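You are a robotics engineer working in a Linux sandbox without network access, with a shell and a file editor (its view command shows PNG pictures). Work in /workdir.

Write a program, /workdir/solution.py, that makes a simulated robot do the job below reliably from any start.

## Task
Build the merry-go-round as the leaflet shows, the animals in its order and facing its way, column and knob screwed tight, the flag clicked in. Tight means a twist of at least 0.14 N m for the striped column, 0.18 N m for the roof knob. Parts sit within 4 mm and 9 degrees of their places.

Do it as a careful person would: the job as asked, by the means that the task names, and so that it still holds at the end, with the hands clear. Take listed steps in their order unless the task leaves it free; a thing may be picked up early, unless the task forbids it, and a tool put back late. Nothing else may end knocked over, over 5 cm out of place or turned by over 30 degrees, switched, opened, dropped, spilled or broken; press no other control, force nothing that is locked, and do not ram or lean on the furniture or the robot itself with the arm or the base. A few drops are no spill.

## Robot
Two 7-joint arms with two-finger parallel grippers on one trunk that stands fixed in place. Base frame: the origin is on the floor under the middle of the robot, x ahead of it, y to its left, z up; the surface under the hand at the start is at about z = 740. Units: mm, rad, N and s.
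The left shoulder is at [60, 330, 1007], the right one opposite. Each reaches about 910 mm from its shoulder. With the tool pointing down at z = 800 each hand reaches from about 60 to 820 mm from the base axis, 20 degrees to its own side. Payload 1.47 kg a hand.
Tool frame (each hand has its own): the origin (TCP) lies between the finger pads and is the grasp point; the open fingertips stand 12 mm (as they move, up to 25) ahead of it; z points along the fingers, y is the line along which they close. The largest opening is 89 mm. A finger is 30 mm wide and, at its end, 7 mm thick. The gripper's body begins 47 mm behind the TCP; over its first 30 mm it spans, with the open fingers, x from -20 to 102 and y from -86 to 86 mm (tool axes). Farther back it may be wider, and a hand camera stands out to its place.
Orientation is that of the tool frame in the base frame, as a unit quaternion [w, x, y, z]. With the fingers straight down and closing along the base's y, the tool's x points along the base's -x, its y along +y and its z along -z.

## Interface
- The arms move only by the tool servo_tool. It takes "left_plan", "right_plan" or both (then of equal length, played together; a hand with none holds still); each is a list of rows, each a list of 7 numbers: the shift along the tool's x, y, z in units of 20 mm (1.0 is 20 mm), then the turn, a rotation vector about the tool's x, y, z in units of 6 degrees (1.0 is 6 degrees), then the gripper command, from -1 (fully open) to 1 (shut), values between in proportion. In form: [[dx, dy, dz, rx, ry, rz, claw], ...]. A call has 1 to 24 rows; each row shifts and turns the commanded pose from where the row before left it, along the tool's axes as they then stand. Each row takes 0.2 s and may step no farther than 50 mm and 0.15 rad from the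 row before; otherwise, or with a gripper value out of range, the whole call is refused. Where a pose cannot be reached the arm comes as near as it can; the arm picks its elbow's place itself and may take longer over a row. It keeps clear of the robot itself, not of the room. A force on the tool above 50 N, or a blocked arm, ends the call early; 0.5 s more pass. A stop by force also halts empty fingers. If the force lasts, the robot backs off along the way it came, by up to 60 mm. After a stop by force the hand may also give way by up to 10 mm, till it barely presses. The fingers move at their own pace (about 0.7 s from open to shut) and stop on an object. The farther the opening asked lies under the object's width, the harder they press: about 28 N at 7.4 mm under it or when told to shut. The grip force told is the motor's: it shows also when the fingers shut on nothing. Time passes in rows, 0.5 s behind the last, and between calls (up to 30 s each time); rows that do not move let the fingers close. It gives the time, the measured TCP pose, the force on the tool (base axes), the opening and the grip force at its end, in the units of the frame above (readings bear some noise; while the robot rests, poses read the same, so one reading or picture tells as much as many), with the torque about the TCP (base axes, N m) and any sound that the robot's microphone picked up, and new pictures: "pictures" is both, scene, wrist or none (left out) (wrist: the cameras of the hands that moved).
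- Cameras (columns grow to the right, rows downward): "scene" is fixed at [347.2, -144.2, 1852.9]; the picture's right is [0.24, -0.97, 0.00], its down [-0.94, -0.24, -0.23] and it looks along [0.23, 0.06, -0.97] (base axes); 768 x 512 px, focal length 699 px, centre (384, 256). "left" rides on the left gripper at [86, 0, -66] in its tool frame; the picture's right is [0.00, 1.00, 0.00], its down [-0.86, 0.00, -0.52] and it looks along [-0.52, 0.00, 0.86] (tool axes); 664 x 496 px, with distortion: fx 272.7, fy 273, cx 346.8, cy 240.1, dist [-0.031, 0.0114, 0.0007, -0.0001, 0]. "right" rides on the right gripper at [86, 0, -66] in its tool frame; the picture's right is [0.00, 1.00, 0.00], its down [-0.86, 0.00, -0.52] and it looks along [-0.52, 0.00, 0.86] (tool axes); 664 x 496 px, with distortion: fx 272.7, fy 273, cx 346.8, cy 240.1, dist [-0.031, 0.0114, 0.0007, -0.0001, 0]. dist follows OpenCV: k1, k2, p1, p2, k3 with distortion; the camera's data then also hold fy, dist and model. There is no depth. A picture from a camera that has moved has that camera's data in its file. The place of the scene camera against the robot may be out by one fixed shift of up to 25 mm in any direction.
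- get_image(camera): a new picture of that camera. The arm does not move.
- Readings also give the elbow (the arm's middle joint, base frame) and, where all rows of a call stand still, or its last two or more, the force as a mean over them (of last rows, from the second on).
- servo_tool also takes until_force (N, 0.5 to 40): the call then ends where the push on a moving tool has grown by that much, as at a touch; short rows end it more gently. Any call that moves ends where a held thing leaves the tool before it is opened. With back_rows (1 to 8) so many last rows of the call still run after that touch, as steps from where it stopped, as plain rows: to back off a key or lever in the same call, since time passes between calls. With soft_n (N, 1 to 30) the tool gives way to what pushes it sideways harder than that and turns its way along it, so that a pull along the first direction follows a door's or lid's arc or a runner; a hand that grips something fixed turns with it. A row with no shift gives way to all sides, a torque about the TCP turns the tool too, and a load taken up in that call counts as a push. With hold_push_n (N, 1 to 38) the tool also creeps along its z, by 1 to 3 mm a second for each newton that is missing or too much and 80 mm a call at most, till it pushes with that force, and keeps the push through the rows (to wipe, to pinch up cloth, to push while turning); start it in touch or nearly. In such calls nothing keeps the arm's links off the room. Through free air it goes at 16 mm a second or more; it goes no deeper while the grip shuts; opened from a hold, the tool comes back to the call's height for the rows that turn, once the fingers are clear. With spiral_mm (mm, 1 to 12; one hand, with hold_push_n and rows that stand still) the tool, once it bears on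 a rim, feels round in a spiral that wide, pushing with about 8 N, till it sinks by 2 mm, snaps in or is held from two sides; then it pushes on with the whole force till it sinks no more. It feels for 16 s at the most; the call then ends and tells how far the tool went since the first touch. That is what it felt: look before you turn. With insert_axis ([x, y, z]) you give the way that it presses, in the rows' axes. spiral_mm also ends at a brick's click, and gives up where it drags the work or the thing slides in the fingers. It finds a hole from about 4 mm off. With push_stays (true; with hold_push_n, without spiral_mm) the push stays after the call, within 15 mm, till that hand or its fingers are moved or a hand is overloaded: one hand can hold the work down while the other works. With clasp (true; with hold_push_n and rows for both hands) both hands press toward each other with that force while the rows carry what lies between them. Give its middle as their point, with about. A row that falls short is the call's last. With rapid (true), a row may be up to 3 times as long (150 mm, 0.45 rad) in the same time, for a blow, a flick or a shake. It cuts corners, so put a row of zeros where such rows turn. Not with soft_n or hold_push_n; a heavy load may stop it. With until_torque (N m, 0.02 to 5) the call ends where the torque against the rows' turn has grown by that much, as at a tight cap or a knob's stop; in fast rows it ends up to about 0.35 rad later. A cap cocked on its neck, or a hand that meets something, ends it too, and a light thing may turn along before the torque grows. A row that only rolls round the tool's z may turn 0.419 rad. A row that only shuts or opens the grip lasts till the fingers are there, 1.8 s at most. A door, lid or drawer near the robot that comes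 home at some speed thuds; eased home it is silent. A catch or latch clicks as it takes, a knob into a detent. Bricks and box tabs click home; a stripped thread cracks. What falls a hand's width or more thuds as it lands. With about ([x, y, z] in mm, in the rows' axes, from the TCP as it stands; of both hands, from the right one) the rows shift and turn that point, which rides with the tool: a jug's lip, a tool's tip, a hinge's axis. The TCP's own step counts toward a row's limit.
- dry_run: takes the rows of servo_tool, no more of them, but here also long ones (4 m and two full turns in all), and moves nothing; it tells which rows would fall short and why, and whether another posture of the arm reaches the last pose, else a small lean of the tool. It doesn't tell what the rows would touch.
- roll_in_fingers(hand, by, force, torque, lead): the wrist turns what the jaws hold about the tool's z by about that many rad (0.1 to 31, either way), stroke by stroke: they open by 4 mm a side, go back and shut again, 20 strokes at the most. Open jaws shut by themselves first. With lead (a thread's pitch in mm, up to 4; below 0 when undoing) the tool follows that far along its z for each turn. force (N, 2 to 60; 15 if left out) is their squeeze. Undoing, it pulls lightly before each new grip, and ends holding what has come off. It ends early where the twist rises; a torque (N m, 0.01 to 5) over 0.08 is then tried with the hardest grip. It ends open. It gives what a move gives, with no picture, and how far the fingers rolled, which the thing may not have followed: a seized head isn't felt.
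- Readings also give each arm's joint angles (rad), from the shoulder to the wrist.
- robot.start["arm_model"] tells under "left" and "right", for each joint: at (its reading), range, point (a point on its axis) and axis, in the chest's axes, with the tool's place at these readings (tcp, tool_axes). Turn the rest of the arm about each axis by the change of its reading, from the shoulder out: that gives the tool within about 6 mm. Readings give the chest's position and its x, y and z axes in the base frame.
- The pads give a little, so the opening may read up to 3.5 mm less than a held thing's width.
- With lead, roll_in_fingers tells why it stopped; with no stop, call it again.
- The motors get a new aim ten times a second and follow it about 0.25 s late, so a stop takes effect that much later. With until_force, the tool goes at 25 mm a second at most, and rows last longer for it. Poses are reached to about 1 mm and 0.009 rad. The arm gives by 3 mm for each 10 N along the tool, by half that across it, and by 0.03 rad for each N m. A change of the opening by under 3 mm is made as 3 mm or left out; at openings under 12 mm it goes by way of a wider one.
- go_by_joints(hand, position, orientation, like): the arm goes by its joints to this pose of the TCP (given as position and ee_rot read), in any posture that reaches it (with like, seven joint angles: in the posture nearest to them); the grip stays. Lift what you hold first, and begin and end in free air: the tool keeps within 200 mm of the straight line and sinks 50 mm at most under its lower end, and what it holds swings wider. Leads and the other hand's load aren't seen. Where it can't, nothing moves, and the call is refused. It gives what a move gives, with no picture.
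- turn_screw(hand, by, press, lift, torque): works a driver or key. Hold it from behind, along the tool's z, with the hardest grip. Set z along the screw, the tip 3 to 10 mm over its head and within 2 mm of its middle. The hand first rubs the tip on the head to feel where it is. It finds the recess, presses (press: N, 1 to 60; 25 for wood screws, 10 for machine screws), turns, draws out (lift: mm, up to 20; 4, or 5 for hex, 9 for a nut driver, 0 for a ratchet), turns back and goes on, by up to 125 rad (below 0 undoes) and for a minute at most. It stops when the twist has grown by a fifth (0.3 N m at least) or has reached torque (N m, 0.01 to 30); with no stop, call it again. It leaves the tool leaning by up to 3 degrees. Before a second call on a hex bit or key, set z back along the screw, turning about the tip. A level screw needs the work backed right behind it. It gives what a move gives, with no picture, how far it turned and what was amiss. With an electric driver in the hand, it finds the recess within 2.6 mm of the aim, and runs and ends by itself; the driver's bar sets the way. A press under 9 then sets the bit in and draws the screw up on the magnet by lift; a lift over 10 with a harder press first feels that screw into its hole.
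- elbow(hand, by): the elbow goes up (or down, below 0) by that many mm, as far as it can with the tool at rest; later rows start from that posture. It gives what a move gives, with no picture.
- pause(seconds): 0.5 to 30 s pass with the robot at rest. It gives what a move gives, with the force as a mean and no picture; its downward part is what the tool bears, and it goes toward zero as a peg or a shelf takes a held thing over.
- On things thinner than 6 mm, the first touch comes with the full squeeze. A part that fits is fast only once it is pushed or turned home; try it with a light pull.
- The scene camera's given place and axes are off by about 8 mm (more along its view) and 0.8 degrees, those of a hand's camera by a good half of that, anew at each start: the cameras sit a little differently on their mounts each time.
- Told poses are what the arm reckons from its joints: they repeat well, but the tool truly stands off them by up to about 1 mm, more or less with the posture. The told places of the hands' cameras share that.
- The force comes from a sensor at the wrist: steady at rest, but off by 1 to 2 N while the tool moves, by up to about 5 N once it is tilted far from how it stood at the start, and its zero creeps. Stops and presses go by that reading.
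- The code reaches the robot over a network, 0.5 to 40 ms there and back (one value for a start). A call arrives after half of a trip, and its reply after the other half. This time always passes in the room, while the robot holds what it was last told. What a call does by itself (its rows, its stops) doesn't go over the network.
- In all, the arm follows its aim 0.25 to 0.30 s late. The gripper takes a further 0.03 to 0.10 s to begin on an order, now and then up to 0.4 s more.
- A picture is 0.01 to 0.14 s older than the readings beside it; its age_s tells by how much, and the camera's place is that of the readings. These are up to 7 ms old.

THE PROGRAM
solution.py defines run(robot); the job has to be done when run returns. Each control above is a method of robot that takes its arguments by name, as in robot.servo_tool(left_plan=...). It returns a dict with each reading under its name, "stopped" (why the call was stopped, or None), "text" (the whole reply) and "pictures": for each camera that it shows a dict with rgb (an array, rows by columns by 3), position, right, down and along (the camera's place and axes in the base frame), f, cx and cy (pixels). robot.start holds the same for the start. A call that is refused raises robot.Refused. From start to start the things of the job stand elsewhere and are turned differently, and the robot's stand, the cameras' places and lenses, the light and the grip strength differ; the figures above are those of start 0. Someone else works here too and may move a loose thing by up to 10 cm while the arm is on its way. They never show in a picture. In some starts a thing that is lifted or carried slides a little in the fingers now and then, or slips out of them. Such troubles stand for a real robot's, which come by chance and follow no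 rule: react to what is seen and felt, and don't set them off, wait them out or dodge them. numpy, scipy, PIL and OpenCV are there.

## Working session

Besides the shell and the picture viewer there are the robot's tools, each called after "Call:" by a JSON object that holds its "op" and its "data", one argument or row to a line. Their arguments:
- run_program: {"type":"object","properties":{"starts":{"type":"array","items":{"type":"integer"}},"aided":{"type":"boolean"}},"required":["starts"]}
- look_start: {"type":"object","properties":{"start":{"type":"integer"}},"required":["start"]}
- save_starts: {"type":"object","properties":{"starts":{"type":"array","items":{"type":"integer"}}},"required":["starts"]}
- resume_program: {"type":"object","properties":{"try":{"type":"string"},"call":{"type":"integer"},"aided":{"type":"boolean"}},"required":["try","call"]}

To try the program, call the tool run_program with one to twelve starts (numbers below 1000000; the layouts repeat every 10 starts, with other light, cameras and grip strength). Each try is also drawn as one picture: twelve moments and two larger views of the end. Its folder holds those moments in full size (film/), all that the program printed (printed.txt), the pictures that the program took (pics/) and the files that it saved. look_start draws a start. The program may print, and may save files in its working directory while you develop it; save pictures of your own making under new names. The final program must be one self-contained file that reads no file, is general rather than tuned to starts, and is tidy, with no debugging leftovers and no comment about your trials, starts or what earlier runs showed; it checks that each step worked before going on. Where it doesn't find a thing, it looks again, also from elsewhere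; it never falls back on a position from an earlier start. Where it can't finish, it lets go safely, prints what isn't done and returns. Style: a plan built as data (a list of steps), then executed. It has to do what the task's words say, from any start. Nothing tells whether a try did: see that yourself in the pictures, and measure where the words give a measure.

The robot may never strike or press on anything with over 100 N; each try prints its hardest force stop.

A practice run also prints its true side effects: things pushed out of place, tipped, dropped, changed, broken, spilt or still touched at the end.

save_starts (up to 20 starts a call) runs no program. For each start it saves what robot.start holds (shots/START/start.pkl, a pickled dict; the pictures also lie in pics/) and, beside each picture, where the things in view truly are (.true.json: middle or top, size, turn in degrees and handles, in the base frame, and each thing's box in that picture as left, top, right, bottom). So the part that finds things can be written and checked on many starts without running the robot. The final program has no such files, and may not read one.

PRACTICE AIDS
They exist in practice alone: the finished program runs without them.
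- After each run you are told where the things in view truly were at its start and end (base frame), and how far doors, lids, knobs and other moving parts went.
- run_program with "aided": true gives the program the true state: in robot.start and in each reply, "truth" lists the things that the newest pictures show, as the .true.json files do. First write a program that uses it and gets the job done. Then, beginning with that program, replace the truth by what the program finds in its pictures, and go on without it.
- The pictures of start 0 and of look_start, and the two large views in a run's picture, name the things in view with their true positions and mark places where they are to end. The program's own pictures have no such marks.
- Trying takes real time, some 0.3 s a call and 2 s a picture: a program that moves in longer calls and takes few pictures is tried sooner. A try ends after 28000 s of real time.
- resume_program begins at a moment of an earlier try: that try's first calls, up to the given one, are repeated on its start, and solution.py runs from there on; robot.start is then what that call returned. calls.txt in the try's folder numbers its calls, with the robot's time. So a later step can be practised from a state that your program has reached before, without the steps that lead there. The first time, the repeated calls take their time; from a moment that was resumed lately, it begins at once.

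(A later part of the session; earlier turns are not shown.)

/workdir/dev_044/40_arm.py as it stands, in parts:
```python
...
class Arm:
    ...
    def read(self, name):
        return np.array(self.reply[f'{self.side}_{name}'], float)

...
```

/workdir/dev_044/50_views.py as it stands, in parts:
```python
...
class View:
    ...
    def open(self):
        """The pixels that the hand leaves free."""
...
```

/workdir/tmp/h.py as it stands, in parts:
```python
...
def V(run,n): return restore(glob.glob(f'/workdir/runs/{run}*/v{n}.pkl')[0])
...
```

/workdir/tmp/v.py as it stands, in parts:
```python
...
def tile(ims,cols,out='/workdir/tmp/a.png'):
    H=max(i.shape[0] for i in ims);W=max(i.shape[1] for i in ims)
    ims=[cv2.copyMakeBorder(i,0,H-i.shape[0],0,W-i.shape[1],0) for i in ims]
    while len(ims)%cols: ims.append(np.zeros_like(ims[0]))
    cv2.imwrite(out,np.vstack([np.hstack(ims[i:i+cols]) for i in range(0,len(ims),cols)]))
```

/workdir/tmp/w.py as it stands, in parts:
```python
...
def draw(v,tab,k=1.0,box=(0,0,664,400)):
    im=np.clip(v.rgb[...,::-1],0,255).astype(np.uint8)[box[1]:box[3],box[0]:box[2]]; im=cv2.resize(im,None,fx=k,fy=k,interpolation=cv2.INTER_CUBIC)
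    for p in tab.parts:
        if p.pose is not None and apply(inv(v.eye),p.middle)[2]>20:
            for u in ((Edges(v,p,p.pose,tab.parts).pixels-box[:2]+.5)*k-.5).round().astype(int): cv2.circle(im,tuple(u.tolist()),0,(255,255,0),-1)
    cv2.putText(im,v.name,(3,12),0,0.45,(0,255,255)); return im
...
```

Call:
{"op": "run_program", "data": {
  "starts": [110,111,112,113,114,115,116,117,118,119],
  "aided": true
}}

```text
start 110: the program ran to its end; ended at 1402 s after 679 calls; force stops 0; side effects: none; picture: runs/044_start110/film.png
truly, at the start (base frame, mm): merry-go-round base middle [553.0, -40.0, 783.0], turned -96.0 degrees; bearing ring middle [435.0, -475.0, 744.0], turned 82.0 degrees; round platform middle [399.0, 209.0, 756.0], turned -96.0 degrees; square pole middle [723.0, 213.0, 805.0], turned -89.0 degrees; wooden pony middle [611.0, 254.0, 773.0], turned -140.0 degrees; square pole middle [723.0, 158.0, 805.0], turned -89.0 degrees; wooden elephant middle [816.0, 430.0, 770.0], turned -61.0 degrees; square pole middle [724.0, 103.0, 805.0], turned -89.0 degrees; wooden rabbit middle [768.0, 279.0, 774.0], turned 164.0 degrees; square pole middle [724.0, 48.0, 805.0], turned -89.0 degrees; wooden lion middle [438.0, 352.0, 768.0], turned -11.0 degrees; striped roof middle [441.0, -286.0, 763.0], turned 84.0 degrees; crown ring middle [626.0, -467.0, 744.0], turned 79.0 degrees; striped column middle [681.0, -269.0, 756.0], turned 53.0 degrees; roof knob middle [753.0, -132.0, 753.0], turned -80.0 degrees; peg flag middle [625.0, 109.0, 745.0], turned -18.0 degrees
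truly, at the end (base frame, mm): merry-go-round base middle [553.0, -39.0, 783.0], turned -100.0 degrees; round platform middle [552.0, -39.0, 796.0], turned -91.0 degrees; wooden pony middle [486.0, -37.0, 842.0], turned -93.0 degrees; square pole middle [551.0, -105.0, 840.0], turned 89.0 degrees; wooden elephant middle [555.0, -105.0, 839.0], turned -1.0 degrees; wooden rabbit middle [618.0, -41.0, 843.0], turned 88.0 degrees; striped roof middle [553.0, -39.0, 928.0], turned 100.0 degrees; crown ring middle [552.0, -40.0, 955.0], turned 152.0 degrees; striped column middle [553.0, -39.0, 891.0], turned 115.0 degrees; roof knob middle [553.0, -39.0, 971.0], turned 21.0 degrees; peg flag middle [563.0, -47.0, 1004.0], turned -38.0 degrees
the merry-go-round is built

start 111: the program ran to its end; ended at 1294 s after 622 calls; force stops 0; side effects: none; picture: runs/044_start111/film.png
truly, at the start (base frame, mm): merry-go-round base middle [612.0, -51.0, 783.0], turned -90.0 degrees; bearing ring middle [731.0, -269.0, 744.0], turned -15.0 degrees; round platform middle [522.0, 197.0, 756.0], turned -34.0 degrees; square pole middle [762.0, 308.0, 805.0], turned -92.0 degrees; wooden pony middle [584.0, 383.0, 773.0], turned -177.0 degrees; square pole middle [760.0, 253.0, 805.0], turned -92.0 degrees; wooden elephant middle [461.0, 434.0, 770.0], turned -97.0 degrees; square pole middle [758.0, 198.0, 805.0], turned -92.0 degrees; wooden rabbit middle [689.0, 448.0, 774.0], turned 65.0 degrees; square pole middle [756.0, 143.0, 805.0], turned -92.0 degrees; wooden lion middle [471.0, 517.0, 768.0], turned 12.0 degrees; striped roof middle [575.0, -270.0, 763.0], turned -90.0 degrees; crown ring middle [493.0, -465.0, 744.0], turned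 -113.0 degrees; striped column middle [829.0, -334.0, 756.0], turned -112.0 degrees; roof knob middle [345.0, -158.0, 753.0], turned -177.0 degrees; peg flag middle [446.0, -97.0, 745.0], turned -78.0 degrees
truly, at the end (base frame, mm): merry-go-round base middle [610.0, -51.0, 783.0], turned -93.0 degrees; round platform middle [610.0, -51.0, 796.0], turned -58.0 degrees; square pole middle [645.0, -107.0, 840.0], turned -58.0 degrees; wooden elephant middle [572.0, 3.0, 839.0], turned -148.0 degrees; square pole middle [554.0, -86.0, 840.0], turned -58.0 degrees; wooden rabbit middle [554.0, -85.0, 843.0], turned -59.0 degrees; wooden lion middle [646.0, -106.0, 837.0], turned 31.0 degrees; striped roof middle [610.0, -51.0, 928.0], turned -32.0 degrees; crown ring middle [610.0, -51.0, 955.0], turned -44.0 degrees; striped column middle [610.0, -51.0, 891.0], turned -81.0 degrees; roof knob middle [610.0, -51.0, 971.0], turned 147.0 degrees; peg flag middle [603.0, -40.0, 1004.0], turned 123.0 degrees
the merry-go-round is built

start 112: the program ran to its end; ended at 1307 s after 611 calls; force stops 0; side effects: none; picture: runs/044_start112/film.png
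truly, at the start (base frame, mm): merry-go-round base middle [590.0, -30.0, 783.0], turned -90.0 degrees; bearing ring middle [397.0, -479.0, 744.0], turned -77.0 degrees; round platform middle [441.0, 199.0, 756.0], turned 76.0 degrees; square pole middle [737.0, 344.0, 805.0], turned -86.0 degrees; wooden pony middle [339.0, 419.0, 773.0], turned 170.0 degrees; square pole middle [741.0, 290.0, 805.0], turned -86.0 degrees; wooden elephant middle [455.0, 372.0, 770.0], turned -151.0 degrees; square pole middle [745.0, 235.0, 805.0], turned -86.0 degrees; wooden rabbit middle [624.0, 416.0, 774.0], turned -179.0 degrees; square pole middle [748.0, 180.0, 805.0], turned -86.0 degrees; wooden lion middle [642.0, 118.0, 768.0], turned -161.0 degrees; striped roof middle [455.0, -274.0, 763.0], turned -113.0 degrees; crown ring middle [496.0, -504.0, 744.0], turned -100.0 degrees; striped column middle [720.0, -510.0, 756.0], turned 16.0 degrees; roof knob middle [758.0, -280.0, 753.0], turned 30.0 degrees; peg flag middle [610.0, -253.0, 745.0], turned -82.0 degrees
truly, at the end (base frame, mm): merry-go-round base middle [590.0, -30.0, 783.0], turned -91.0 degrees; round platform middle [590.0, -29.0, 796.0], turned 175.0 degrees; square pole middle [524.0, -24.0, 840.0], turned -5.0 degrees; wooden pony middle [524.0, -24.0, 842.0], turned -95.0 degrees; square pole middle [656.0, -35.0, 840.0], turned 175.0 degrees; wooden elephant middle [588.0, -96.0, 839.0], turned -6.0 degrees; square pole middle [584.0, -95.0, 840.0], turned -6.0 degrees; wooden rabbit middle [656.0, -36.0, 843.0], turned 85.0 degrees; square pole middle [595.0, 36.0, 840.0], turned -95.0 degrees; wooden lion middle [594.0, 36.0, 837.0], turned 175.0 degrees; striped roof middle [590.0, -29.0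, 928.0], turned -97.0 degrees; crown ring middle [590.0, -30.0, 955.0], turned -32.0 degrees; striped column middle [590.0, -30.0, 891.0], turned 122.0 degrees; roof knob middle [590.0, -30.0, 971.0], turned 47.0 degrees; peg flag middle [577.0, -30.0, 1004.0], turned -179.0 degrees
the merry-go-round is built

start 113: the program ran to its end; ended at 1642 s after 777 calls; force stops 0; side effects: none; picture: runs/044_start113/film.png
truly, at the start (base frame, mm): merry-go-round base middle [588.0, -67.0, 783.0], turned -87.0 degrees; bearing ring middle [631.0, -487.0, 744.0], turned 123.0 degrees; round platform middle [558.0, 169.0, 756.0], turned 88.0 degrees; square pole middle [735.0, 260.0, 805.0], turned -90.0 degrees; wooden pony middle [368.0, 246.0, 773.0], turned -116.0 degrees; square pole middle [735.0, 205.0, 805.0], turned -90.0 degrees; wooden elephant middle [333.0, 335.0, 770.0], turned -3.0 degrees; square pole middle [735.0, 150.0, 805.0], turned -90.0 degrees; wooden rabbit middle [797.0, 339.0, 774.0], turned -94.0 degrees; square pole middle [735.0, 95.0, 805.0], turned -90.0 degrees; wooden lion middle [603.0, 361.0, 768.0], turned -39.0 degrees; striped roof middle [596.0, -323.0, 763.0], turned -87.0 degrees; crown ring middle [589.0, -580.0, 744.0], turned 97.0 degrees; striped column middle [442.0, -221.0, 756.0], turned -83.0 degrees; roof knob middle [759.0, -222.0, 753.0], turned 41.0 degrees; peg flag middle [433.0, -76.0, 745.0], turned -55.0 degrees
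truly, at the end (base frame, mm): merry-go-round base middle [588.0, -67.0, 783.0], turned -89.0 degrees; round platform middle [588.0, -67.0, 796.0], turned -158.0 degrees; square pole middle [526.0, -92.0, 840.0], turned 20.0 degrees; wooden pony middle [612.0, -129.0, 842.0], turned 22.0 degrees; square pole middle [612.0, -129.0, 840.0], turned -158.0 degrees; wooden lion middle [527.0, -93.0, 837.0], turned -69.0 degrees; striped roof middle [588.0, -67.0, 928.0], turned -121.0 degrees; crown ring middle [588.0, -67.0, 955.0], turned 159.0 degrees; striped column middle [588.0, -67.0, 891.0], turned -60.0 degrees; roof knob middle [588.0, -67.0, 972.0], turned 102.0 degrees; peg flag middle [581.0, -56.0, 1004.0], turned 121.0 degrees
Dropped: the lion slipped out of the fingers
Dropped: the roof slipped out of the fingers
Dropped: the roof slipped out of the fingers
the merry-go-round is built

start 114: the program ran to its end; ended at 1511 s after 700 calls; force stops 0; side effects: none; picture: runs/044_start114/film.png
truly, at the start (base frame, mm): merry-go-round base middle [554.0, -33.0, 783.0], turned -85.0 degrees; bearing ring middle [523.0, -451.0, 744.0], turned 54.0 degrees; round platform middle [579.0, 196.0, 756.0], turned 2.0 degrees; square pole middle [741.0, 353.0, 805.0], turned -95.0 degrees; wooden pony middle [474.0, 394.0, 773.0], turned -57.0 degrees; square pole middle [736.0, 299.0, 805.0], turned -95.0 degrees; wooden elephant middle [403.0, 268.0, 770.0], turned 116.0 degrees; square pole middle [732.0, 244.0, 805.0], turned -95.0 degrees; wooden rabbit middle [380.0, 416.0, 774.0], turned -67.0 degrees; square pole middle [727.0, 189.0, 805.0], turned -95.0 degrees; wooden lion middle [623.0, 472.0, 768.0], turned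 -136.0 degrees; striped roof middle [516.0, -269.0, 763.0], turned -85.0 degrees; crown ring middle [644.0, -510.0, 744.0], turned -20.0 degrees; striped column middle [695.0, -129.0, 756.0], turned -89.0 degrees; roof knob middle [712.0, -341.0, 753.0], turned -92.0 degrees; peg flag middle [742.0, -212.0, 745.0], turned 108.0 degrees
truly, at the end (base frame, mm): merry-go-round base middle [554.0, -34.0, 783.0], turned -91.0 degrees; round platform middle [554.0, -33.0, 796.0], turned -21.0 degrees; square pole middle [530.0, -95.0, 840.0], turned -111.0 degrees; wooden pony middle [492.0, -10.0, 842.0], turned -111.0 degrees; wooden elephant middle [534.0, -96.0, 839.0], turned -21.0 degrees; square pole middle [492.0, -10.0, 840.0], turned 69.0 degrees; wooden rabbit middle [615.0, -58.0, 843.0], turned 68.0 degrees; square pole middle [578.0, 28.0, 840.0], turned -112.0 degrees; wooden lion middle [577.0, 29.0, 837.0], turned 158.0 degrees; striped roof middle [554.0, -33.0, 928.0], turned -69.0 degrees; crown ring middle [554.0, -33.0, 955.0], turned 45.0 degrees; striped column middle [554.0, -34.0, 891.0], turned 115.0 degrees; roof knob middle [554.0, -34.0, 972.0], turned -60.0 degrees; peg flag middle [542.0, -39.0, 1004.0], turned -157.0 degrees
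Dropped: the rabbit slipped out of the fingers
the merry-go-round is built

start 115: the program ran to its end; ended at 1442 s after 700 calls; force stops 0; side effects: none; picture: runs/044_start115/film.png
truly, at the start (base frame, mm): merry-go-round base middle [590.0, -30.0, 783.0], turned -90.0 degrees; bearing ring middle [354.0, -335.0, 744.0], turned -97.0 degrees; round platform middle [570.0, 187.0, 756.0], turned -3.0 degrees; square pole middle [752.0, 299.0, 805.0], turned -92.0 degrees; wooden pony middle [378.0, 306.0, 773.0], turned -96.0 degrees; square pole middle [750.0, 244.0, 805.0], turned -92.0 degrees; wooden elephant middle [572.0, 476.0, 770.0], turned 58.0 degrees; square pole middle [749.0, 189.0, 805.0], turned -92.0 degrees; wooden rabbit middle [580.0, 374.0, 774.0], turned 179.0 degrees; square pole middle [747.0, 134.0, 805.0], turned -92.0 degrees; wooden lion middle [717.0, 412.0, 768.0], turned 101.0 degrees; striped roof middle [599.0, -286.0, 763.0], turned -100.0 degrees; crown ring middle [429.0, -85.0, 744.0], turned 70.0 degrees; striped column middle [411.0, -396.0, 756.0], turned 120.0 degrees; roof knob middle [728.0, -430.0, 753.0], turned 78.0 degrees; peg flag middle [771.0, -238.0, 745.0], turned 157.0 degrees
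truly, at the end (base frame, mm): merry-go-round base middle [590.0, -29.0, 783.0], turned -95.0 degrees; round platform middle [590.0, -29.0, 796.0], turned 16.0 degrees; wooden pony middle [608.0, -92.0, 842.0], turned 16.0 degrees; wooden elephant middle [653.0, -7.0, 839.0], turned 106.0 degrees; square pole middle [527.0, -47.0, 840.0], turned -74.0 degrees; wooden rabbit middle [572.0, 35.0, 843.0], turned -164.0 degrees; square pole middle [608.0, -92.0, 840.0], turned 16.0 degrees; wooden lion middle [527.0, -48.0, 837.0], turned -74.0 degrees; striped roof middle [590.0, -29.0, 928.0], turned -120.0 degrees; crown ring middle [590.0, -29.0, 955.0], turned 12.0 degrees; striped column middle [590.0, -29.0, 891.0], turned 114.0 degrees; roof knob middle [590.0, -29.0, 971.0], turned 110.0 degrees; peg flag middle [602.0, -24.0, 1004.0], turned 21.0 degrees
Dropped: the roof slipped out of the fingers
the merry-go-round is built

start 116: the program ran to its end; ended at 1315 s after 638 calls; force stops 0; side effects: none; picture: runs/044_start116/film.png
truly, at the start (base frame, mm): merry-go-round base middle [517.0, -13.0, 783.0], turned 0.0 degrees; bearing ring middle [800.0, -312.0, 744.0], turned -166.0 degrees; round platform middle [419.0, 234.0, 756.0], turned 68.0 degrees; square pole middle [736.0, 231.0, 805.0], turned -87.0 degrees; wooden pony middle [480.0, 455.0, 773.0], turned 100.0 degrees; square pole middle [740.0, 176.0, 805.0], turned -87.0 degrees; wooden elephant middle [560.0, 418.0, 770.0], turned -122.0 degrees; square pole middle [743.0, 121.0, 805.0], turned -87.0 degrees; wooden rabbit middle [665.0, 144.0, 774.0], turned 108.0 degrees; square pole middle [746.0, 66.0, 805.0], turned -87.0 degrees; wooden lion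 middle [716.0, 326.0, 768.0], turned -29.0 degrees; striped roof middle [550.0, -263.0, 763.0], turned -110.0 degrees; crown ring middle [380.0, -336.0, 744.0], turned 64.0 degrees; striped column middle [827.0, -462.0, 756.0], turned 10.0 degrees; roof knob middle [713.0, -238.0, 753.0], turned 169.0 degrees; peg flag middle [744.0, -133.0, 745.0], turned -40.0 degrees
truly, at the end (base frame, mm): merry-go-round base middle [513.0, -13.0, 783.0], turned 0.0 degrees; round platform middle [513.0, -12.0, 796.0], turned 55.0 degrees; square pole middle [552.0, 42.0, 840.0], turned -125.0 degrees; wooden pony middle [567.0, -51.0, 842.0], turned 55.0 degrees; square pole middle [475.0, -66.0, 840.0], turned 55.0 degrees; wooden elephant middle [548.0, 44.0, 839.0], turned 144.0 degrees; square pole middle [460.0, 26.0, 840.0], turned -125.0 degrees; wooden rabbit middle [460.0, 26.0, 843.0], turned -125.0 degrees; square pole middle [567.0, -51.0, 840.0], turned 55.0 degrees; wooden lion middle [476.0, -67.0, 837.0], turned -35.0 degrees; striped roof middle [513.0, -13.0, 928.0], turned -87.0 degrees; crown ring middle [512.0, -13.0, 955.0], turned 52.0 degrees; striped column middle [513.0, -13.0, 891.0], turned 114.0 degrees; roof knob middle [513.0, -13.0, 971.0], turned -171.0 degrees; peg flag middle [525.0, -8.0, 1004.0], turned 23.0 degrees
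the merry-go-round is built

start 117: the program ran to its end; ended at 1452 s after 688 calls; force stops 0; side effects: none; picture: runs/044_start117/film.png
truly, at the start (base frame, mm): merry-go-round base middle [623.0, -166.0, 783.0], turned -98.0 degrees; bearing ring middle [714.0, -581.0, 744.0], turned 17.0 degrees; round platform middle [482.0, 76.0, 756.0], turned 171.0 degrees; square pole middle [746.0, 219.0, 805.0], turned -98.0 degrees; wooden pony middle [824.0, 214.0, 773.0], turned 69.0 degrees; square pole middle [738.0, 164.0, 805.0], turned -98.0 degrees; wooden elephant middle [637.0, 323.0, 770.0], turned -20.0 degrees; square pole middle [731.0, 110.0, 805.0], turned -98.0 degrees; wooden rabbit middle [486.0, 386.0, 774.0], turned -135.0 degrees; square pole middle [723.0, 55.0, 805.0], turned -98.0 degrees; wooden lion middle [405.0, 242.0, 768.0], turned -119.0 degrees; striped roof middle [424.0, -479.0, 763.0], turned 169.0 degrees; crown ring middle [830.0, -412.0, 744.0], turned -84.0 degrees; striped column middle [638.0, -449.0, 756.0], turned -94.0 degrees; roof knob middle [401.0, -231.0, 753.0], turned 14.0 degrees; peg flag middle [673.0, 160.0, 745.0], turned 123.0 degrees
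truly, at the end (base frame, mm): merry-go-round base middle [623.0, -166.0, 783.0], turned -100.0 degrees; round platform middle [623.0, -166.0, 796.0], turned -36.0 degrees; wooden pony middle [676.0, -205.0, 842.0], turned 55.0 degrees; square pole middle [585.0, -220.0, 840.0], turned 55.0 degrees; wooden rabbit middle [570.0, -127.0, 843.0], turned -126.0 degrees; wooden lion middle [585.0, -220.0, 837.0], turned -35.0 degrees; striped roof middle [623.0, -166.0, 928.0], turned 169.0 degrees; crown ring middle [623.0, -166.0, 955.0], turned -57.0 degrees; roof knob middle [623.0, -166.0, 972.0], turned 8.0 degrees; peg flag middle [633.0, -158.0, 1004.0], turned 40.0 degrees
the merry-go-round is built

start 118: the program ran to its end; ended at 1456 s after 767 calls; force stops 0; side effects: none; picture: runs/044_start118/film.png
truly, at the start (base frame, mm): merry-go-round base middle [580.0, -52.0, 783.0], turned 93.0 degrees; bearing ring middle [755.0, -482.0, 744.0], turned 51.0 degrees; round platform middle [599.0, 216.0, 756.0], turned -83.0 degrees; square pole middle [753.0, 359.0, 805.0], turned -92.0 degrees; wooden pony middle [517.0, 407.0, 773.0], turned 148.0 degrees; square pole middle [751.0, 304.0, 805.0], turned -92.0 degrees; wooden elephant middle [359.0, 178.0, 770.0], turned 129.0 degrees; square pole middle [749.0, 249.0, 805.0], turned -92.0 degrees; wooden rabbit middle [603.0, 418.0, 774.0], turned -123.0 degrees; square pole middle [747.0, 194.0, 805.0], turned -92.0 degrees; wooden lion middle [774.0, 472.0, 768.0], turned 111.0 degrees; striped roof middle [555.0, -289.0, 763.0], turned -91.0 degrees; crown ring middle [573.0, -452.0, 744.0], turned 40.0 degrees; striped column middle [394.0, -428.0, 756.0], turned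 4.0 degrees; roof knob middle [747.0, -205.0, 753.0], turned -67.0 degrees; peg flag middle [728.0, -66.0, 745.0], turned 162.0 degrees
truly, at the end (base frame, mm): merry-go-round base middle [580.0, -52.0, 783.0], turned 92.0 degrees; round platform middle [580.0, -52.0, 796.0], turned -112.0 degrees; square pole middle [555.0, -113.0, 840.0], turned -112.0 degrees; wooden pony middle [519.0, -28.0, 842.0], turned -112.0 degrees; wooden elephant middle [559.0, -115.0, 839.0], turned -22.0 degrees; square pole middle [604.0, 9.0, 840.0], turned -112.0 degrees; wooden rabbit middle [641.0, -77.0, 843.0], turned 69.0 degrees; wooden lion middle [603.0, 10.0, 837.0], turned 158.0 degrees; striped roof middle [580.0, -52.0, 928.0], turned -76.0 degrees; crown ring middle [580.0, -53.0, 955.0], turned 89.0 degrees; striped column middle [580.0, -52.0, 891.0], turned -60.0 degrees; roof knob middle [580.0, -52.0, 971.0], turned -98.0 degrees; peg flag middle [592.0, -47.0, 1004.0], turned 21.0 degrees
the merry-go-round is built

start 119: the program ran to its end; ended at 2035 s after 952 calls; force stops 0; side effects: none; picture: runs/044_start119/film.png
truly, at the start (base frame, mm): merry-go-round base middle [530.0, 76.0, 783.0], turned -71.0 degrees; bearing ring middle [748.0, -104.0, 744.0], turned 43.0 degrees; round platform middle [448.0, 370.0, 756.0], turned -98.0 degrees; square pole middle [765.0, 415.0, 805.0], turned -91.0 degrees; wooden pony middle [816.0, 547.0, 773.0], turned -159.0 degrees; square pole middle [764.0, 360.0, 805.0], turned -91.0 degrees; wooden elephant middle [667.0, 456.0, 770.0], turned 7.0 degrees; square pole middle [763.0, 305.0, 805.0], turned -91.0 degrees; wooden rabbit middle [514.0, 581.0, 774.0], turned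 19.0 degrees; square pole middle [762.0, 250.0, 805.0], turned -91.0 degrees; wooden lion middle [398.0, 548.0, 768.0], turned 61.0 degrees; striped roof middle [539.0, -305.0, 763.0], turned -78.0 degrees; crown ring middle [742.0, -423.0, 744.0], turned -91.0 degrees; striped column middle [730.0, 70.0, 756.0], turned -110.0 degrees; roof knob middle [531.0, -114.0, 753.0], turned -163.0 degrees; peg flag middle [650.0, 321.0, 745.0], turned 158.0 degrees
truly, at the end (base frame, mm): merry-go-round base middle [530.0, 76.0, 783.0], turned -74.0 degrees; round platform middle [530.0, 75.0, 796.0], turned 161.0 degrees; wooden pony middle [467.0, 96.0, 842.0], turned -108.0 degrees; wooden elephant middle [512.0, 11.0, 839.0], turned -19.0 degrees; square pole middle [508.0, 13.0, 840.0], turned 71.0 degrees; wooden rabbit middle [592.0, 53.0, 843.0], turned 69.0 degrees; striped roof middle [530.0, 76.0, 928.0], turned -59.0 degrees; crown ring middle [530.0, 76.0, 955.0], turned -44.0 degrees; striped column middle [530.0, 76.0, 891.0], turned -120.0 degrees; roof knob middle [530.0, 76.0, 972.0], turned -164.0 degrees; peg flag middle [519.0, 83.0, 1004.0], turned 144.0 degrees
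Dropped: the pole slipped out of the fingers
Trouble: the fingers did not get hold of the pole
Dropped: the lion slipped out of the fingers
Moved: the lion has slid, and hangs from the fingers
Dropped: the lion slipped out of the fingers
the merry-go-round is built
```

```bash
cd /workdir; grep -E '!!|Error|left the tool|SLID|travel failed|unwind' runs/044_*/log.txt | sed 's/runs.044_start//; s/.log.txt//' | cut -c1-200
```

```text
110: 533  !! Moved the crown ring has been moved
111: 474  unwind L
112: 346  ?? SLID pony [ 2.   0.3 -3.5] down is [-0.6  0.2  0.8] tilt 13
113: 401  ?? SLID elephant [ 3.5 -0.   1.3] down is [-0.5  0.2  0.8] tilt 14
113: 443  ?? SLID rabbit [-9.5 -0.8 12.6] down is [-0.6 -0.   0.8] tilt 1
113: 471  servo l [558.2 244.5 852.1] F [0.8 1.1 2. ] gap 0.0 stopped in row 11 (left hand): the held thing left the tool
113: 471  travel failed L [558 244 852]z[ 4 -4 -8]x[ 5 -6  6] [477 -52 911]z[ 2 -5 -8]x[ 3 -8  6] [ 0.7  0.2 -0.6  2.4  1.3  0.5 -1.8] the lion slipped out of the fingers
113: 471  !! Dropped the lion slipped out of the fingers
113: 507  ?? SLID lion [ 1.2 -0.3 -2.3] down is [0.6 0.1 0.8] tilt 71
113: 554  servo r [ 595.9 -322.2  876.5] F [ 0.   0.1 -0.5] gap 0.0 stopped in row 4 (right hand): the held thing left the tool
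113: 554  travel failed R [ 596 -322  876]z[  0   0 -10]x[10  0  0] [ 588  -67 1050]z[  0   0 -10]x[10  0  0] [-0.6  0.4  0.7  1.9 -0.3  0.9  0.2] the roof slipped out of the fingers
113: 554  !! Dropped the roof slipped out of the fingers
113: 598  servo r [ 596.  -323.8  890.3] F [-0.1  0.6 -0.2] gap 0.0 stopped in row 4 (right hand): the held thing left the tool
113: 598  travel failed R [ 596 -324  890]z[  0   0 -10]x[ 9 -3  0] [ 588  -66 1051]z[  0   0 -10]x[10  0  0] [-0.3  0.3  0.3  1.9 -0.1  1.   0.4] the roof slipped out of the fingers
113: 598  !! Dropped the roof slipped out of the fingers
113: 642  ?? SLID roof [-1.1  0.3  4.1] down is [ 0. -0.  1.] tilt 0
114: 396  servo l [458.8 349.1 828.9] F [-0.4  0.2  0.2] gap 0.0 stopped in row 10 (left hand): the held thing left the tool
114: 396  travel failed L [459 349 829]z[-2  4 -9]x[3 9 3] [663 -20 911]z[-2 -5 -8]x[-3 -7  6] [ 0.1  0.2  0.   2.2 -0.4  1.1  1.8] the rabbit slipped out of the fingers
114: 396  !! Dropped the rabbit slipped out of the fingers
114: 440     ?? SLID rabbit [-3.   3.6  1.7] down is [ 0.5 -0.   0.8] tilt 90
115: 483  !! Moved the roof has been moved
115: 525  servo r [ 535.6 -263.4  895.2] F [ 1.   0.6 -0.3] gap 0.0 stopped in row 5 (right hand): the held thing left the tool
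115: 525  travel failed R [ 536 -263  895]z[  0   0 -10]x[10  0  0] [ 588  -29 1051]z[  0   0 -10]x[9 3 0] [ 0.2  0.1 -0.1  2.1  0.   0.9  0.1] the roof slipped out of the fingers
115: 525  !! Dropped the roof slipped out of the fingers
116:  90  !! Moved the bearing ring has been moved
116: 628 unwind R
117: 349  ?? SLID pony [ 2.6  0.6 -1.2] down is [-0.6 -0.2  0.8] tilt 14
118: 757 unwind R
119: 307  servo l [750.4 282.  932.1] F [-0.8  0.1 -0.5] gap 0.0 stopped in row 5 (left hand): the held thing left the tool
119: 307  travel failed L [750 282 932]z[ 4  0 -9]x[9 0 4] [541 -42 895]z[ 4  2 -9]x[8 4 4] [ 0.3  0.5 -0.3  1.6  0.2  0.6 -0.1] the pole slipped out of the fingers
119: 307  !! Dropped the pole slipped out of the fingers
119: 415  !! Trouble the fingers did not get hold of the pole
119: 618  ?? SLID lion [ 0.7  0.8 -2.1] down is [-0.6 -0.2  0.8] tilt 14
119: 620  servo l [431.5 464.9 834.1] F [-1.3 -0.1 -0.6] gap 0.0 stopped in row 9 (left hand): the held thing left the tool
119: 620  travel failed L [432 465 834]z[-3 -2 -9]x[  0 -10   2] [510 184 911]z[ 6 -2 -8]x[ 8 -3  6] [-0.5  0.2  0.1  2.1  0.   1.1 -2. ] the lion slipped out of the fingers
119: 620  !! Dropped the lion slipped out of the fingers
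119: 664     ?? SLID lion [-0.7  2.8 -0.6] down is [0.5 0.  0.8] tilt 90
119: 667     servo l [372.4 325.4 811.2] F [-2.  -0.2 -0.4] gap 5.5 stopped in row 10 (left hand): the held thing left the tool
119: 667     travel failed L [372 325 811]z[ 1 -8 -6]x[ 4 -5  7] [376 297 790]z[ 0 -8 -5]x[ 0 -5  8] [-0.7  0.1  0.2  2.6  0.9  1.1 -2.3] the lion has slid, and hangs from the fingers
119: 667     !! Moved the lion has slid, and hangs from the fingers
119: 669   !! Dropped the lion slipped out of the fingers
119: 717     ?? SLID lion [-0.9  2.7  0.8] down is [0.5 0.  0.8] tilt 90
119: 736   unwind R
119: 942 unwind L
```

```bash
cd /workdir && awk '$1>=307 && $1<=470' runs/044_start119/log.txt | grep -v 'elbow\|dry\|track_toy' | cut -c1-170 | head -60; grep -n "OUTLINES = " -A14 dev/25_shapes.py; cat > tmp/n8.py <<'EOF'
exec(open('/workdir/tmp/h.py').read())
ims=[]
for run,n in (('044_start119',664),('043_start102',848),('044_start114',440),('044_start119',411)):
    v,tab=V(run,n); ims.append(draw(v,tab,2.5,(215,200,480,400)))
tile(ims,2)
EOF
OMP_NUM_THREADS=1 python3 tmp/n8.py
```

```text
 307  servo l [750.4 282.  932.1] F [-0.8  0.1 -0.5] gap 0.0 stopped in row 5 (left hand): the held thing left the tool
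 307  travel failed L [750 282 932]z[ 4  0 -9]x[9 0 4] [541 -42 895]z[ 4  2 -9]x[8 4 4] [ 0.3  0.5 -0.3  1.6  0.2  0.6 -0.1] the pole slipped out of the fingers
 307  !! Dropped the pole slipped out of the fingers
 307 recover
 307 seek pole
 307  look_round [754.2 281.5 740. ] 300
 320  discover [3] -> None ([], [('pole off [ 0.2 -0.4  0.6] yaw -0 tilt 93/92.8', array([718., 384., 749.]))])
 320  look_round [718.2 383.6 748.6] 227.24
 335  discover [3] -> None ([], [('pole off [ 0.2 -0.5 -0.1] yaw -0 tilt 93/92.9', array([718., 383., 748.]))])
 335 arrange [3] pole -> inf None None None spin 0 
 335 make_handy pole inf
 335  relay pole [  0   0 751]z[-10   0   0]x[ 0  0 10] inf
 335  relay pole [718 327 751]z[ 0 10 -1]x[ 0  1 10] inf [  0   0 751]z[-10   0   0]x[ 0  0 10]
 335  relay pole [  0   0 751]z[-10   0   0]x[ 0  0 10] inf [  0   0 751]z[-10   0   0]x[ 0  0 10]
 335  haul pole
 335   drag L pole ('press',) [-18.4 -35.5   0. ]
 340    relocate v340 pole -> True pole off [ 0.2  1.3 -0.1] yaw -1 tilt 93/92.9
 342    relocate v342 pole -> True pole off [0.1 1.5 0. ] yaw -1 tilt 93/93.0
 345    servo l [718.4 383.5 781.7] F [-0.7 -0.3  0.2] gap 0.0 stopped in row 13 (left hand): touch
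 346    servo l [718.6 383.5 781.7] F [-1.9  0.   2.9] gap 0.0 
 350 seek pole
 350  look_round [699.7 350.  740. ] 300
 361  discover [3] -> None ([], [('pole off [ 0.3  0.6 -0.1] yaw 0 tilt 91/92.9', array([709., 357., 748.]))])
 361  look_round [709.3 356.6 747.9] 227.24
 377  discover [3] -> None ([], [('pole off [ 0.8  0.8 -0.2] yaw 1 tilt 91/92.9', array([710., 357., 748.]))])
 377 arrange [3] pole -> 7.2 L (10, 180, 91, 0, 0) site(platform,0) spin 135 
 377 spin 1.57
 381  track_upright v381 pole -> 0.61 pole off [-0.8 -0.  -0.6] yaw -1 tilt 1/0.6
 383  track_upright v383 pole -> 0.72 pole off [-0.5  0.1 -0.6] yaw -1 tilt 1/0.3
 390 arrange [3] pole -> 6.5 L (10, 180, 91, 0, 0) site(platform,0) spin 45 
 390 spin 0.79
 395  track_upright v395 pole -> 0.65 pole off [-0.7  0.7 -0.5] yaw -1 tilt 0/0.2
 397  track_upright v397 pole -> 0.63 pole off [-0.8  0.8 -0.5] yaw -1 tilt 0/0.1
 404 arrange [3] pole -> 4.6 L (10, 180, 91, 0, 0) site(platform,0) spin 0 
 404 pick L pole (10, 180, 91, 0, 0)
 409  relocate v409 pole -> True pole off [ 1.4  1.1 -0.2] yaw 1 tilt 91/92.9
 411  relocate v411 pole -> True pole off [ 4.8  1.9 -0.2] yaw 2 tilt 91/92.9
 415  !! Trouble the fingers did not get hold of the pole
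 415 recover
 418 seek pole
 418  look_round [713.8 357.9 740. ] 300
 429  discover [3] -> None ([], [('pole off [-0.3  0.5 -0.1] yaw 0 tilt 93/92.9', array([719., 358., 748.]))])
 429  look_round [718.7 358.5 747.9] 227.24
 442  discover [3] -> None ([], [('pole off [-0.4  0.5 -0.1] yaw 0 tilt 93/92.9', array([719., 359., 748.]))])
 442 arrange [3] pole -> 5.6 L (10, 180, 75, 0, 0) site(platform,0) spin 0 
 442 pick L pole (10, 180, 75, 0, 0)
 449  relocate v449 pole -> True pole off [-0.4  0.3 -0.1] yaw -0 tilt 93/92.9
 451  relocate v451 pole -> True pole off [-0.3  0.5  0. ] yaw -0 tilt 93/92.9
 451  relocate v451 elephant -> True elephant off [-0.1 -1.1  1.1] yaw 1 tilt 0/0.1
 455 line_up L site(platform,0)
 456  track_load v456 -> (0.60,0.00) pole off [-0.5  0.1  0.2] yaw 2 tilt 93/92.8
 456  lookout v456 site(platform,0) -> [639 198 878]z[-4 -9 -3]x[-1 -2 10] 
 462  track_load v462 -> (0.94,0.00) pole off [-0.3 -0.3  1.4] yaw 0 tilt 1/0.4
 462  track_upright v462 platform -> 0.84 platform off [-0.8 -0.3  0.2] yaw 0 tilt 0/0.1
 466  track_load v466 -> (0.52,0.00) pole off [-0.5  0.6  2. ] yaw 0 tilt 1/0.1
 466 enter L site(platform,0) pole
 470  sink L site(platform,0) 5.50 -> True h 3.7 F [-0.4 -0.3 -1.1]
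 470 lower L site(platform,0)
1:OUTLINES = {  # side views of the animals: x forward from the square hole, z up from the feet
2-    'pony': [(-24.7, 0), (-16.4, 0), (-14.2, 15), (13.7, 15), (16.7, 0), (24.8, 0), (24.8, 5), (23.2, 19.6),
3-             (25.2, 25.6), (24.2, 32.6), (27.2, 43.8), (34.3, 42.2), (36.7, 44.4), (37.1, 47.2), (28.9, 57.6),
4-             (25.6, 60.2), (21.8, 60.8), (20.4, 65), (18.3, 65), (17.7, 56.5), (10.1, 39), (-14.6, 39), (-23.5, 36),
5-             (-34.4, 32), (-36.4, 29), (-36, 15.6), (-33.8, 13.4), (-31.1, 15), (-29.7, 24), (-27.9, 25.8),
6-             (-26.3, 24.4), (-24.5, 17)],
7-    'elephant': [(-25.2, 0), (-12, 0), (-11.8, 15.8), (12.8, 15.8), (13, 0), (24.2, 0), (24.4, 26.2), (29.4, 30.3),
8-                 (37, 43.5), (36.2, 58.4), (34, 60.6), (31.4, 59.4), (30.4, 49.5), (28.4, 48.7), (24.4, 51), (20.6, 51),
9-                 (16.6, 49.7), (11.6, 46.9), (-11.4, 46.9), (-17.6, 46.1), (-22.6, 43.3), (-27, 37.3), (-28.4, 30.5),
10-                 (-27.6, 25.4), (-25.8, 22.2)],
11-    'rabbit': [(-27.3, 0), (-15.8, 0), (-12.3, 14.8), (14.7, 14.8), (17.6, 0), (25.8, 0), (25.6, 4.4), (22.4, 20.4),
12-               (22.2, 29.4), (29.9, 31.2), (32.7, 33.6), (33.1, 37.4), (30.9, 42), (25, 46.4), (20, 48.2), (17.2, 58.8),
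13-               (13.5, 65.4), (10, 64.4), (10.3, 55.4), (13.1, 46), (9.9, 37.8), (4, 38.4), (-12.9, 42.6), (-20.8, 40.4),
14-               (-26.3, 36.4), (-31.5, 35.8), (-34, 32.4), (-34, 29), (-31.5, 26.4), (-27.7, 25.6), (-26.5, 20.4)],
15-    'lion': [(-25.3, 0), (-15.4, 0), (-13.2, 15.6), (13.7, 15.6), (15.9, 0), (25.6, 0), (25, 9.5), (23, 24.3),
```

View /workdir/tmp/a.png

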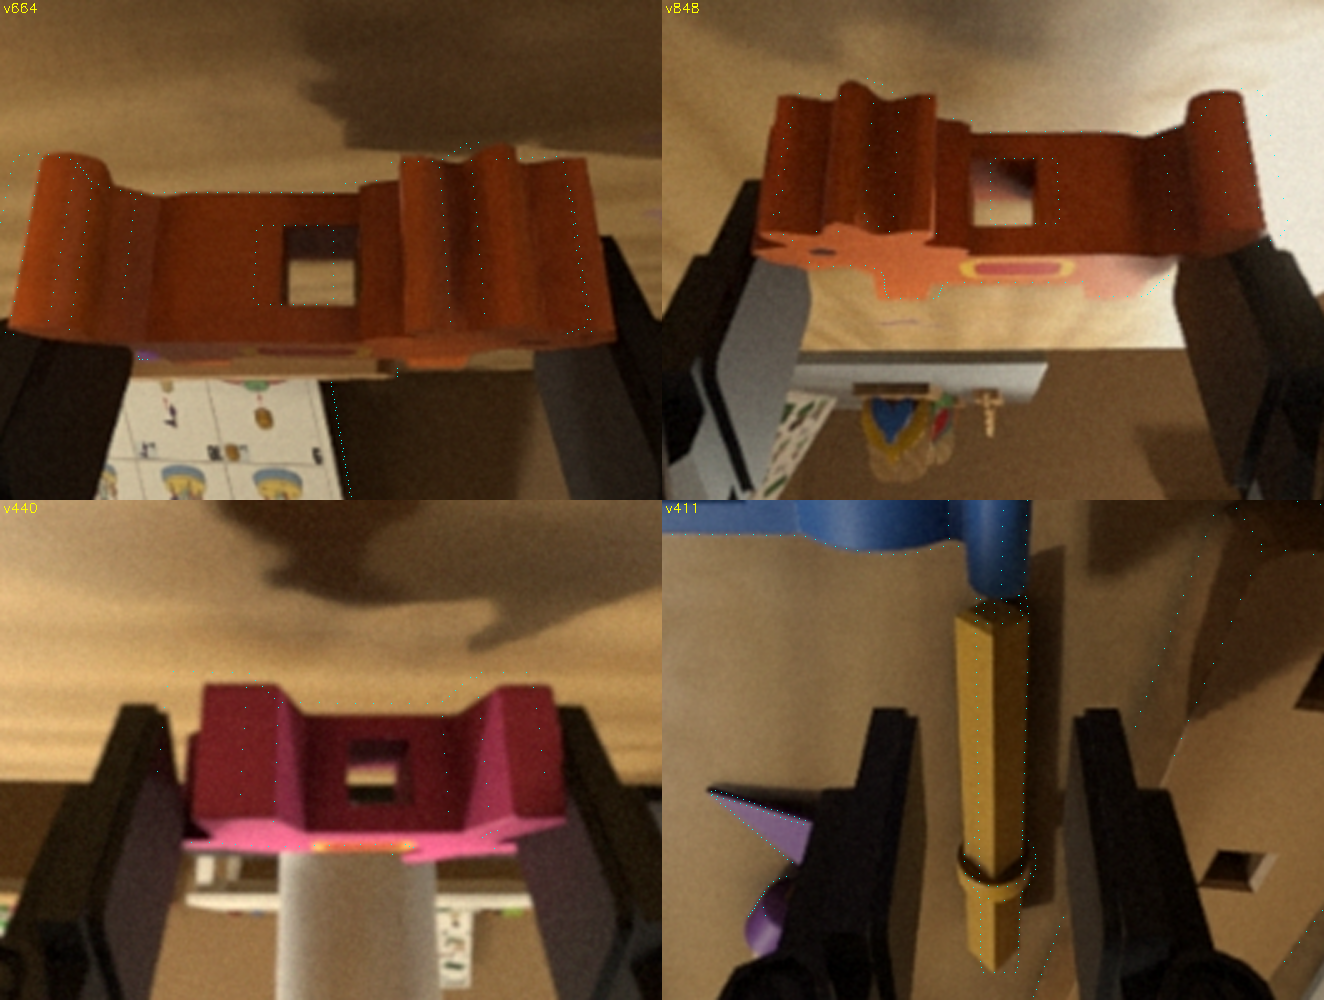

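```bash
cd /workdir && sed -n 15,80p dev/25_shapes.py
```

```text
    'lion': [(-25.3, 0), (-15.4, 0), (-13.2, 15.6), (13.7, 15.6), (15.9, 0), (25.6, 0), (25, 9.5), (23, 24.3),
             (25.2, 30.8), (32.3, 29.3), (33.7, 32.8), (36.9, 34.8), (37.2, 40.7), (32.3, 45.1), (32.9, 51.6),
             (24.4, 50.6), (22.8, 55.6), (20.8, 56.2), (18.2, 49.9), (11.5, 49.3), (11.5, 42.9), (6.2, 40.9), (6, 37.2),
             (-17.6, 37.2), (-22.7, 36.2), (-27.3, 41.1), (-26.7, 49.5), (-29.7, 52.4), (-33.6, 51.4), (-34.4, 46.1),
             (-33.2, 40.2), (-25.9, 31.6), (-26.5, 25.3), (-24.9, 19.4)],
}

HOLE_RADIUS = 66.0          # of the ring of square holes in the platform
POLE_FOOT = 2.5             # how high over the platform's underside a pole stands
POLE_PITCH = 55.0           # of the poles in their holder
LEAN = rad(29)              # of the leaflet
POLE = (bar([(0, 0), (5, 0), (5, 112.1), (3.5, 113.6), (0, 113.6)])
        + lathe([(0, 34.2), (7.5, 34.2), (8.8, 37), (8.8, 41), (0, 41)], 24))


def ring_shape(outer, bore):
    return Shape(lathe([(bore, 0), (outer, 0), (outer, 7.3), (bore, 7.3), (bore, 0)]))


def hole(slot):
    """The frame of one of the platform's holes in the platform's own; its x points outward."""
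    return pose(level(slot * math.pi / 2) * HOLE_RADIUS, rot(Z * slot * math.pi / 2))


@functools.cache
def platform_shape(taken=()):
    """The platform, with poles in the holes that are taken."""
    corners = [(x * 5.3, y * 5.3, 16) for x, y in ((1, -1), (1, 1), (-1, 1), (-1, -1))]
    rims = [edge for slot in range(4) if slot not in taken for edge in square_rim(apply(hole(slot), corners))]
    poles = [apply(shifted(hole(slot), Z * POLE_FOOT), face) for slot in taken for face in POLE]
    return Shape(lathe([(9.5, 0), (92, 0), (92, 16), (21, 16), (21, 32.1), (9.5, 32.1), (9.5, 0)], 64) + poles, rims)


def animal_shape(outline):
    x, z = np.array([p for p in outline if -15.5 < p[0] < 12.5 and 30 < p[1] < 47.1][::-1]).T
    corners = [(a * 5.25, b * 5.25, np.interp(a * 5.25, x, z)) for a, b in ((1, -1), (1, 1), (-1, 1), (-1, -1))]
    return Shape(slab(outline, 19.7), square_rim(corners))


def leaflet_shape(width=420, height=297):
    top = (height * math.sin(LEAN), height * math.cos(LEAN))
    shape = Shape(slab([(0, 0), (3, 0), (top[0] + 3, top[1]), top], width))
    shape.cloud = np.array([(share * top[0] + back * (1 - share), y, share * top[1]) for back in (0, 60, 120)
                            for y in np.linspace(-width / 2, width / 2, 45) for share in np.linspace(0, 1, 32)])
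    return shape


SHAPES = {
    'base': Shape(lathe([(0, 0), (99.8, 0), (99.8, 19.4), (89.6, 31.5), (0, 31.5)], 64)
                  + lathe([(9, 31.5), (9, 71.3), (6.5, 74.3), (4, 74.3), (4, 85), (3, 86), (0, 86)], 24)),
    'bearing ring': ring_shape(24.1, 9.5),
    'platform': platform_shape(),
    'column': Shape(lathe([(0, 0), (16.1, 0), (16.1, 89.6), (3.7, 89.6), (3.7, 151.6), (2.7, 152.6), (0, 152.6)], 32)),
    'pole': Shape(POLE),
    'roof': Shape(lathe([(4.4, 0), (96, 0), (96, 9.2), (17.9, 30.5), (17.9, 45), (4.4, 45), (4.4, 0)], 60)),
    'crown ring': ring_shape(21, 4.5),
    'knob': Shape(lathe([(0, 8), (3.7, 8), (3.7, 0), (14.7, 0), (14.7, 19.7), (10.8, 24.8), (3.1, 24.8), (3.1, 18),
                         (0, 18)], 36)),
    'flag': Shape(lathe([(0, 0), (3, 0), (3, 11.3), (8, 11.3), (8, 26.3), (2.5, 26.3), (2.5, 61), (0, 61)], 24)
                  + slab([(2.5, 41.5), (32.5, 50.25), (2.5, 59)], 1.5)),
    'holder': Shape(slab([(-135, 0), (135, 0), (135, 22), (-135, 22)], 50)),
    'leaflet': leaflet_shape(),
    **{name: animal_shape(outline) for name, outline in OUTLINES.items()},
}
```

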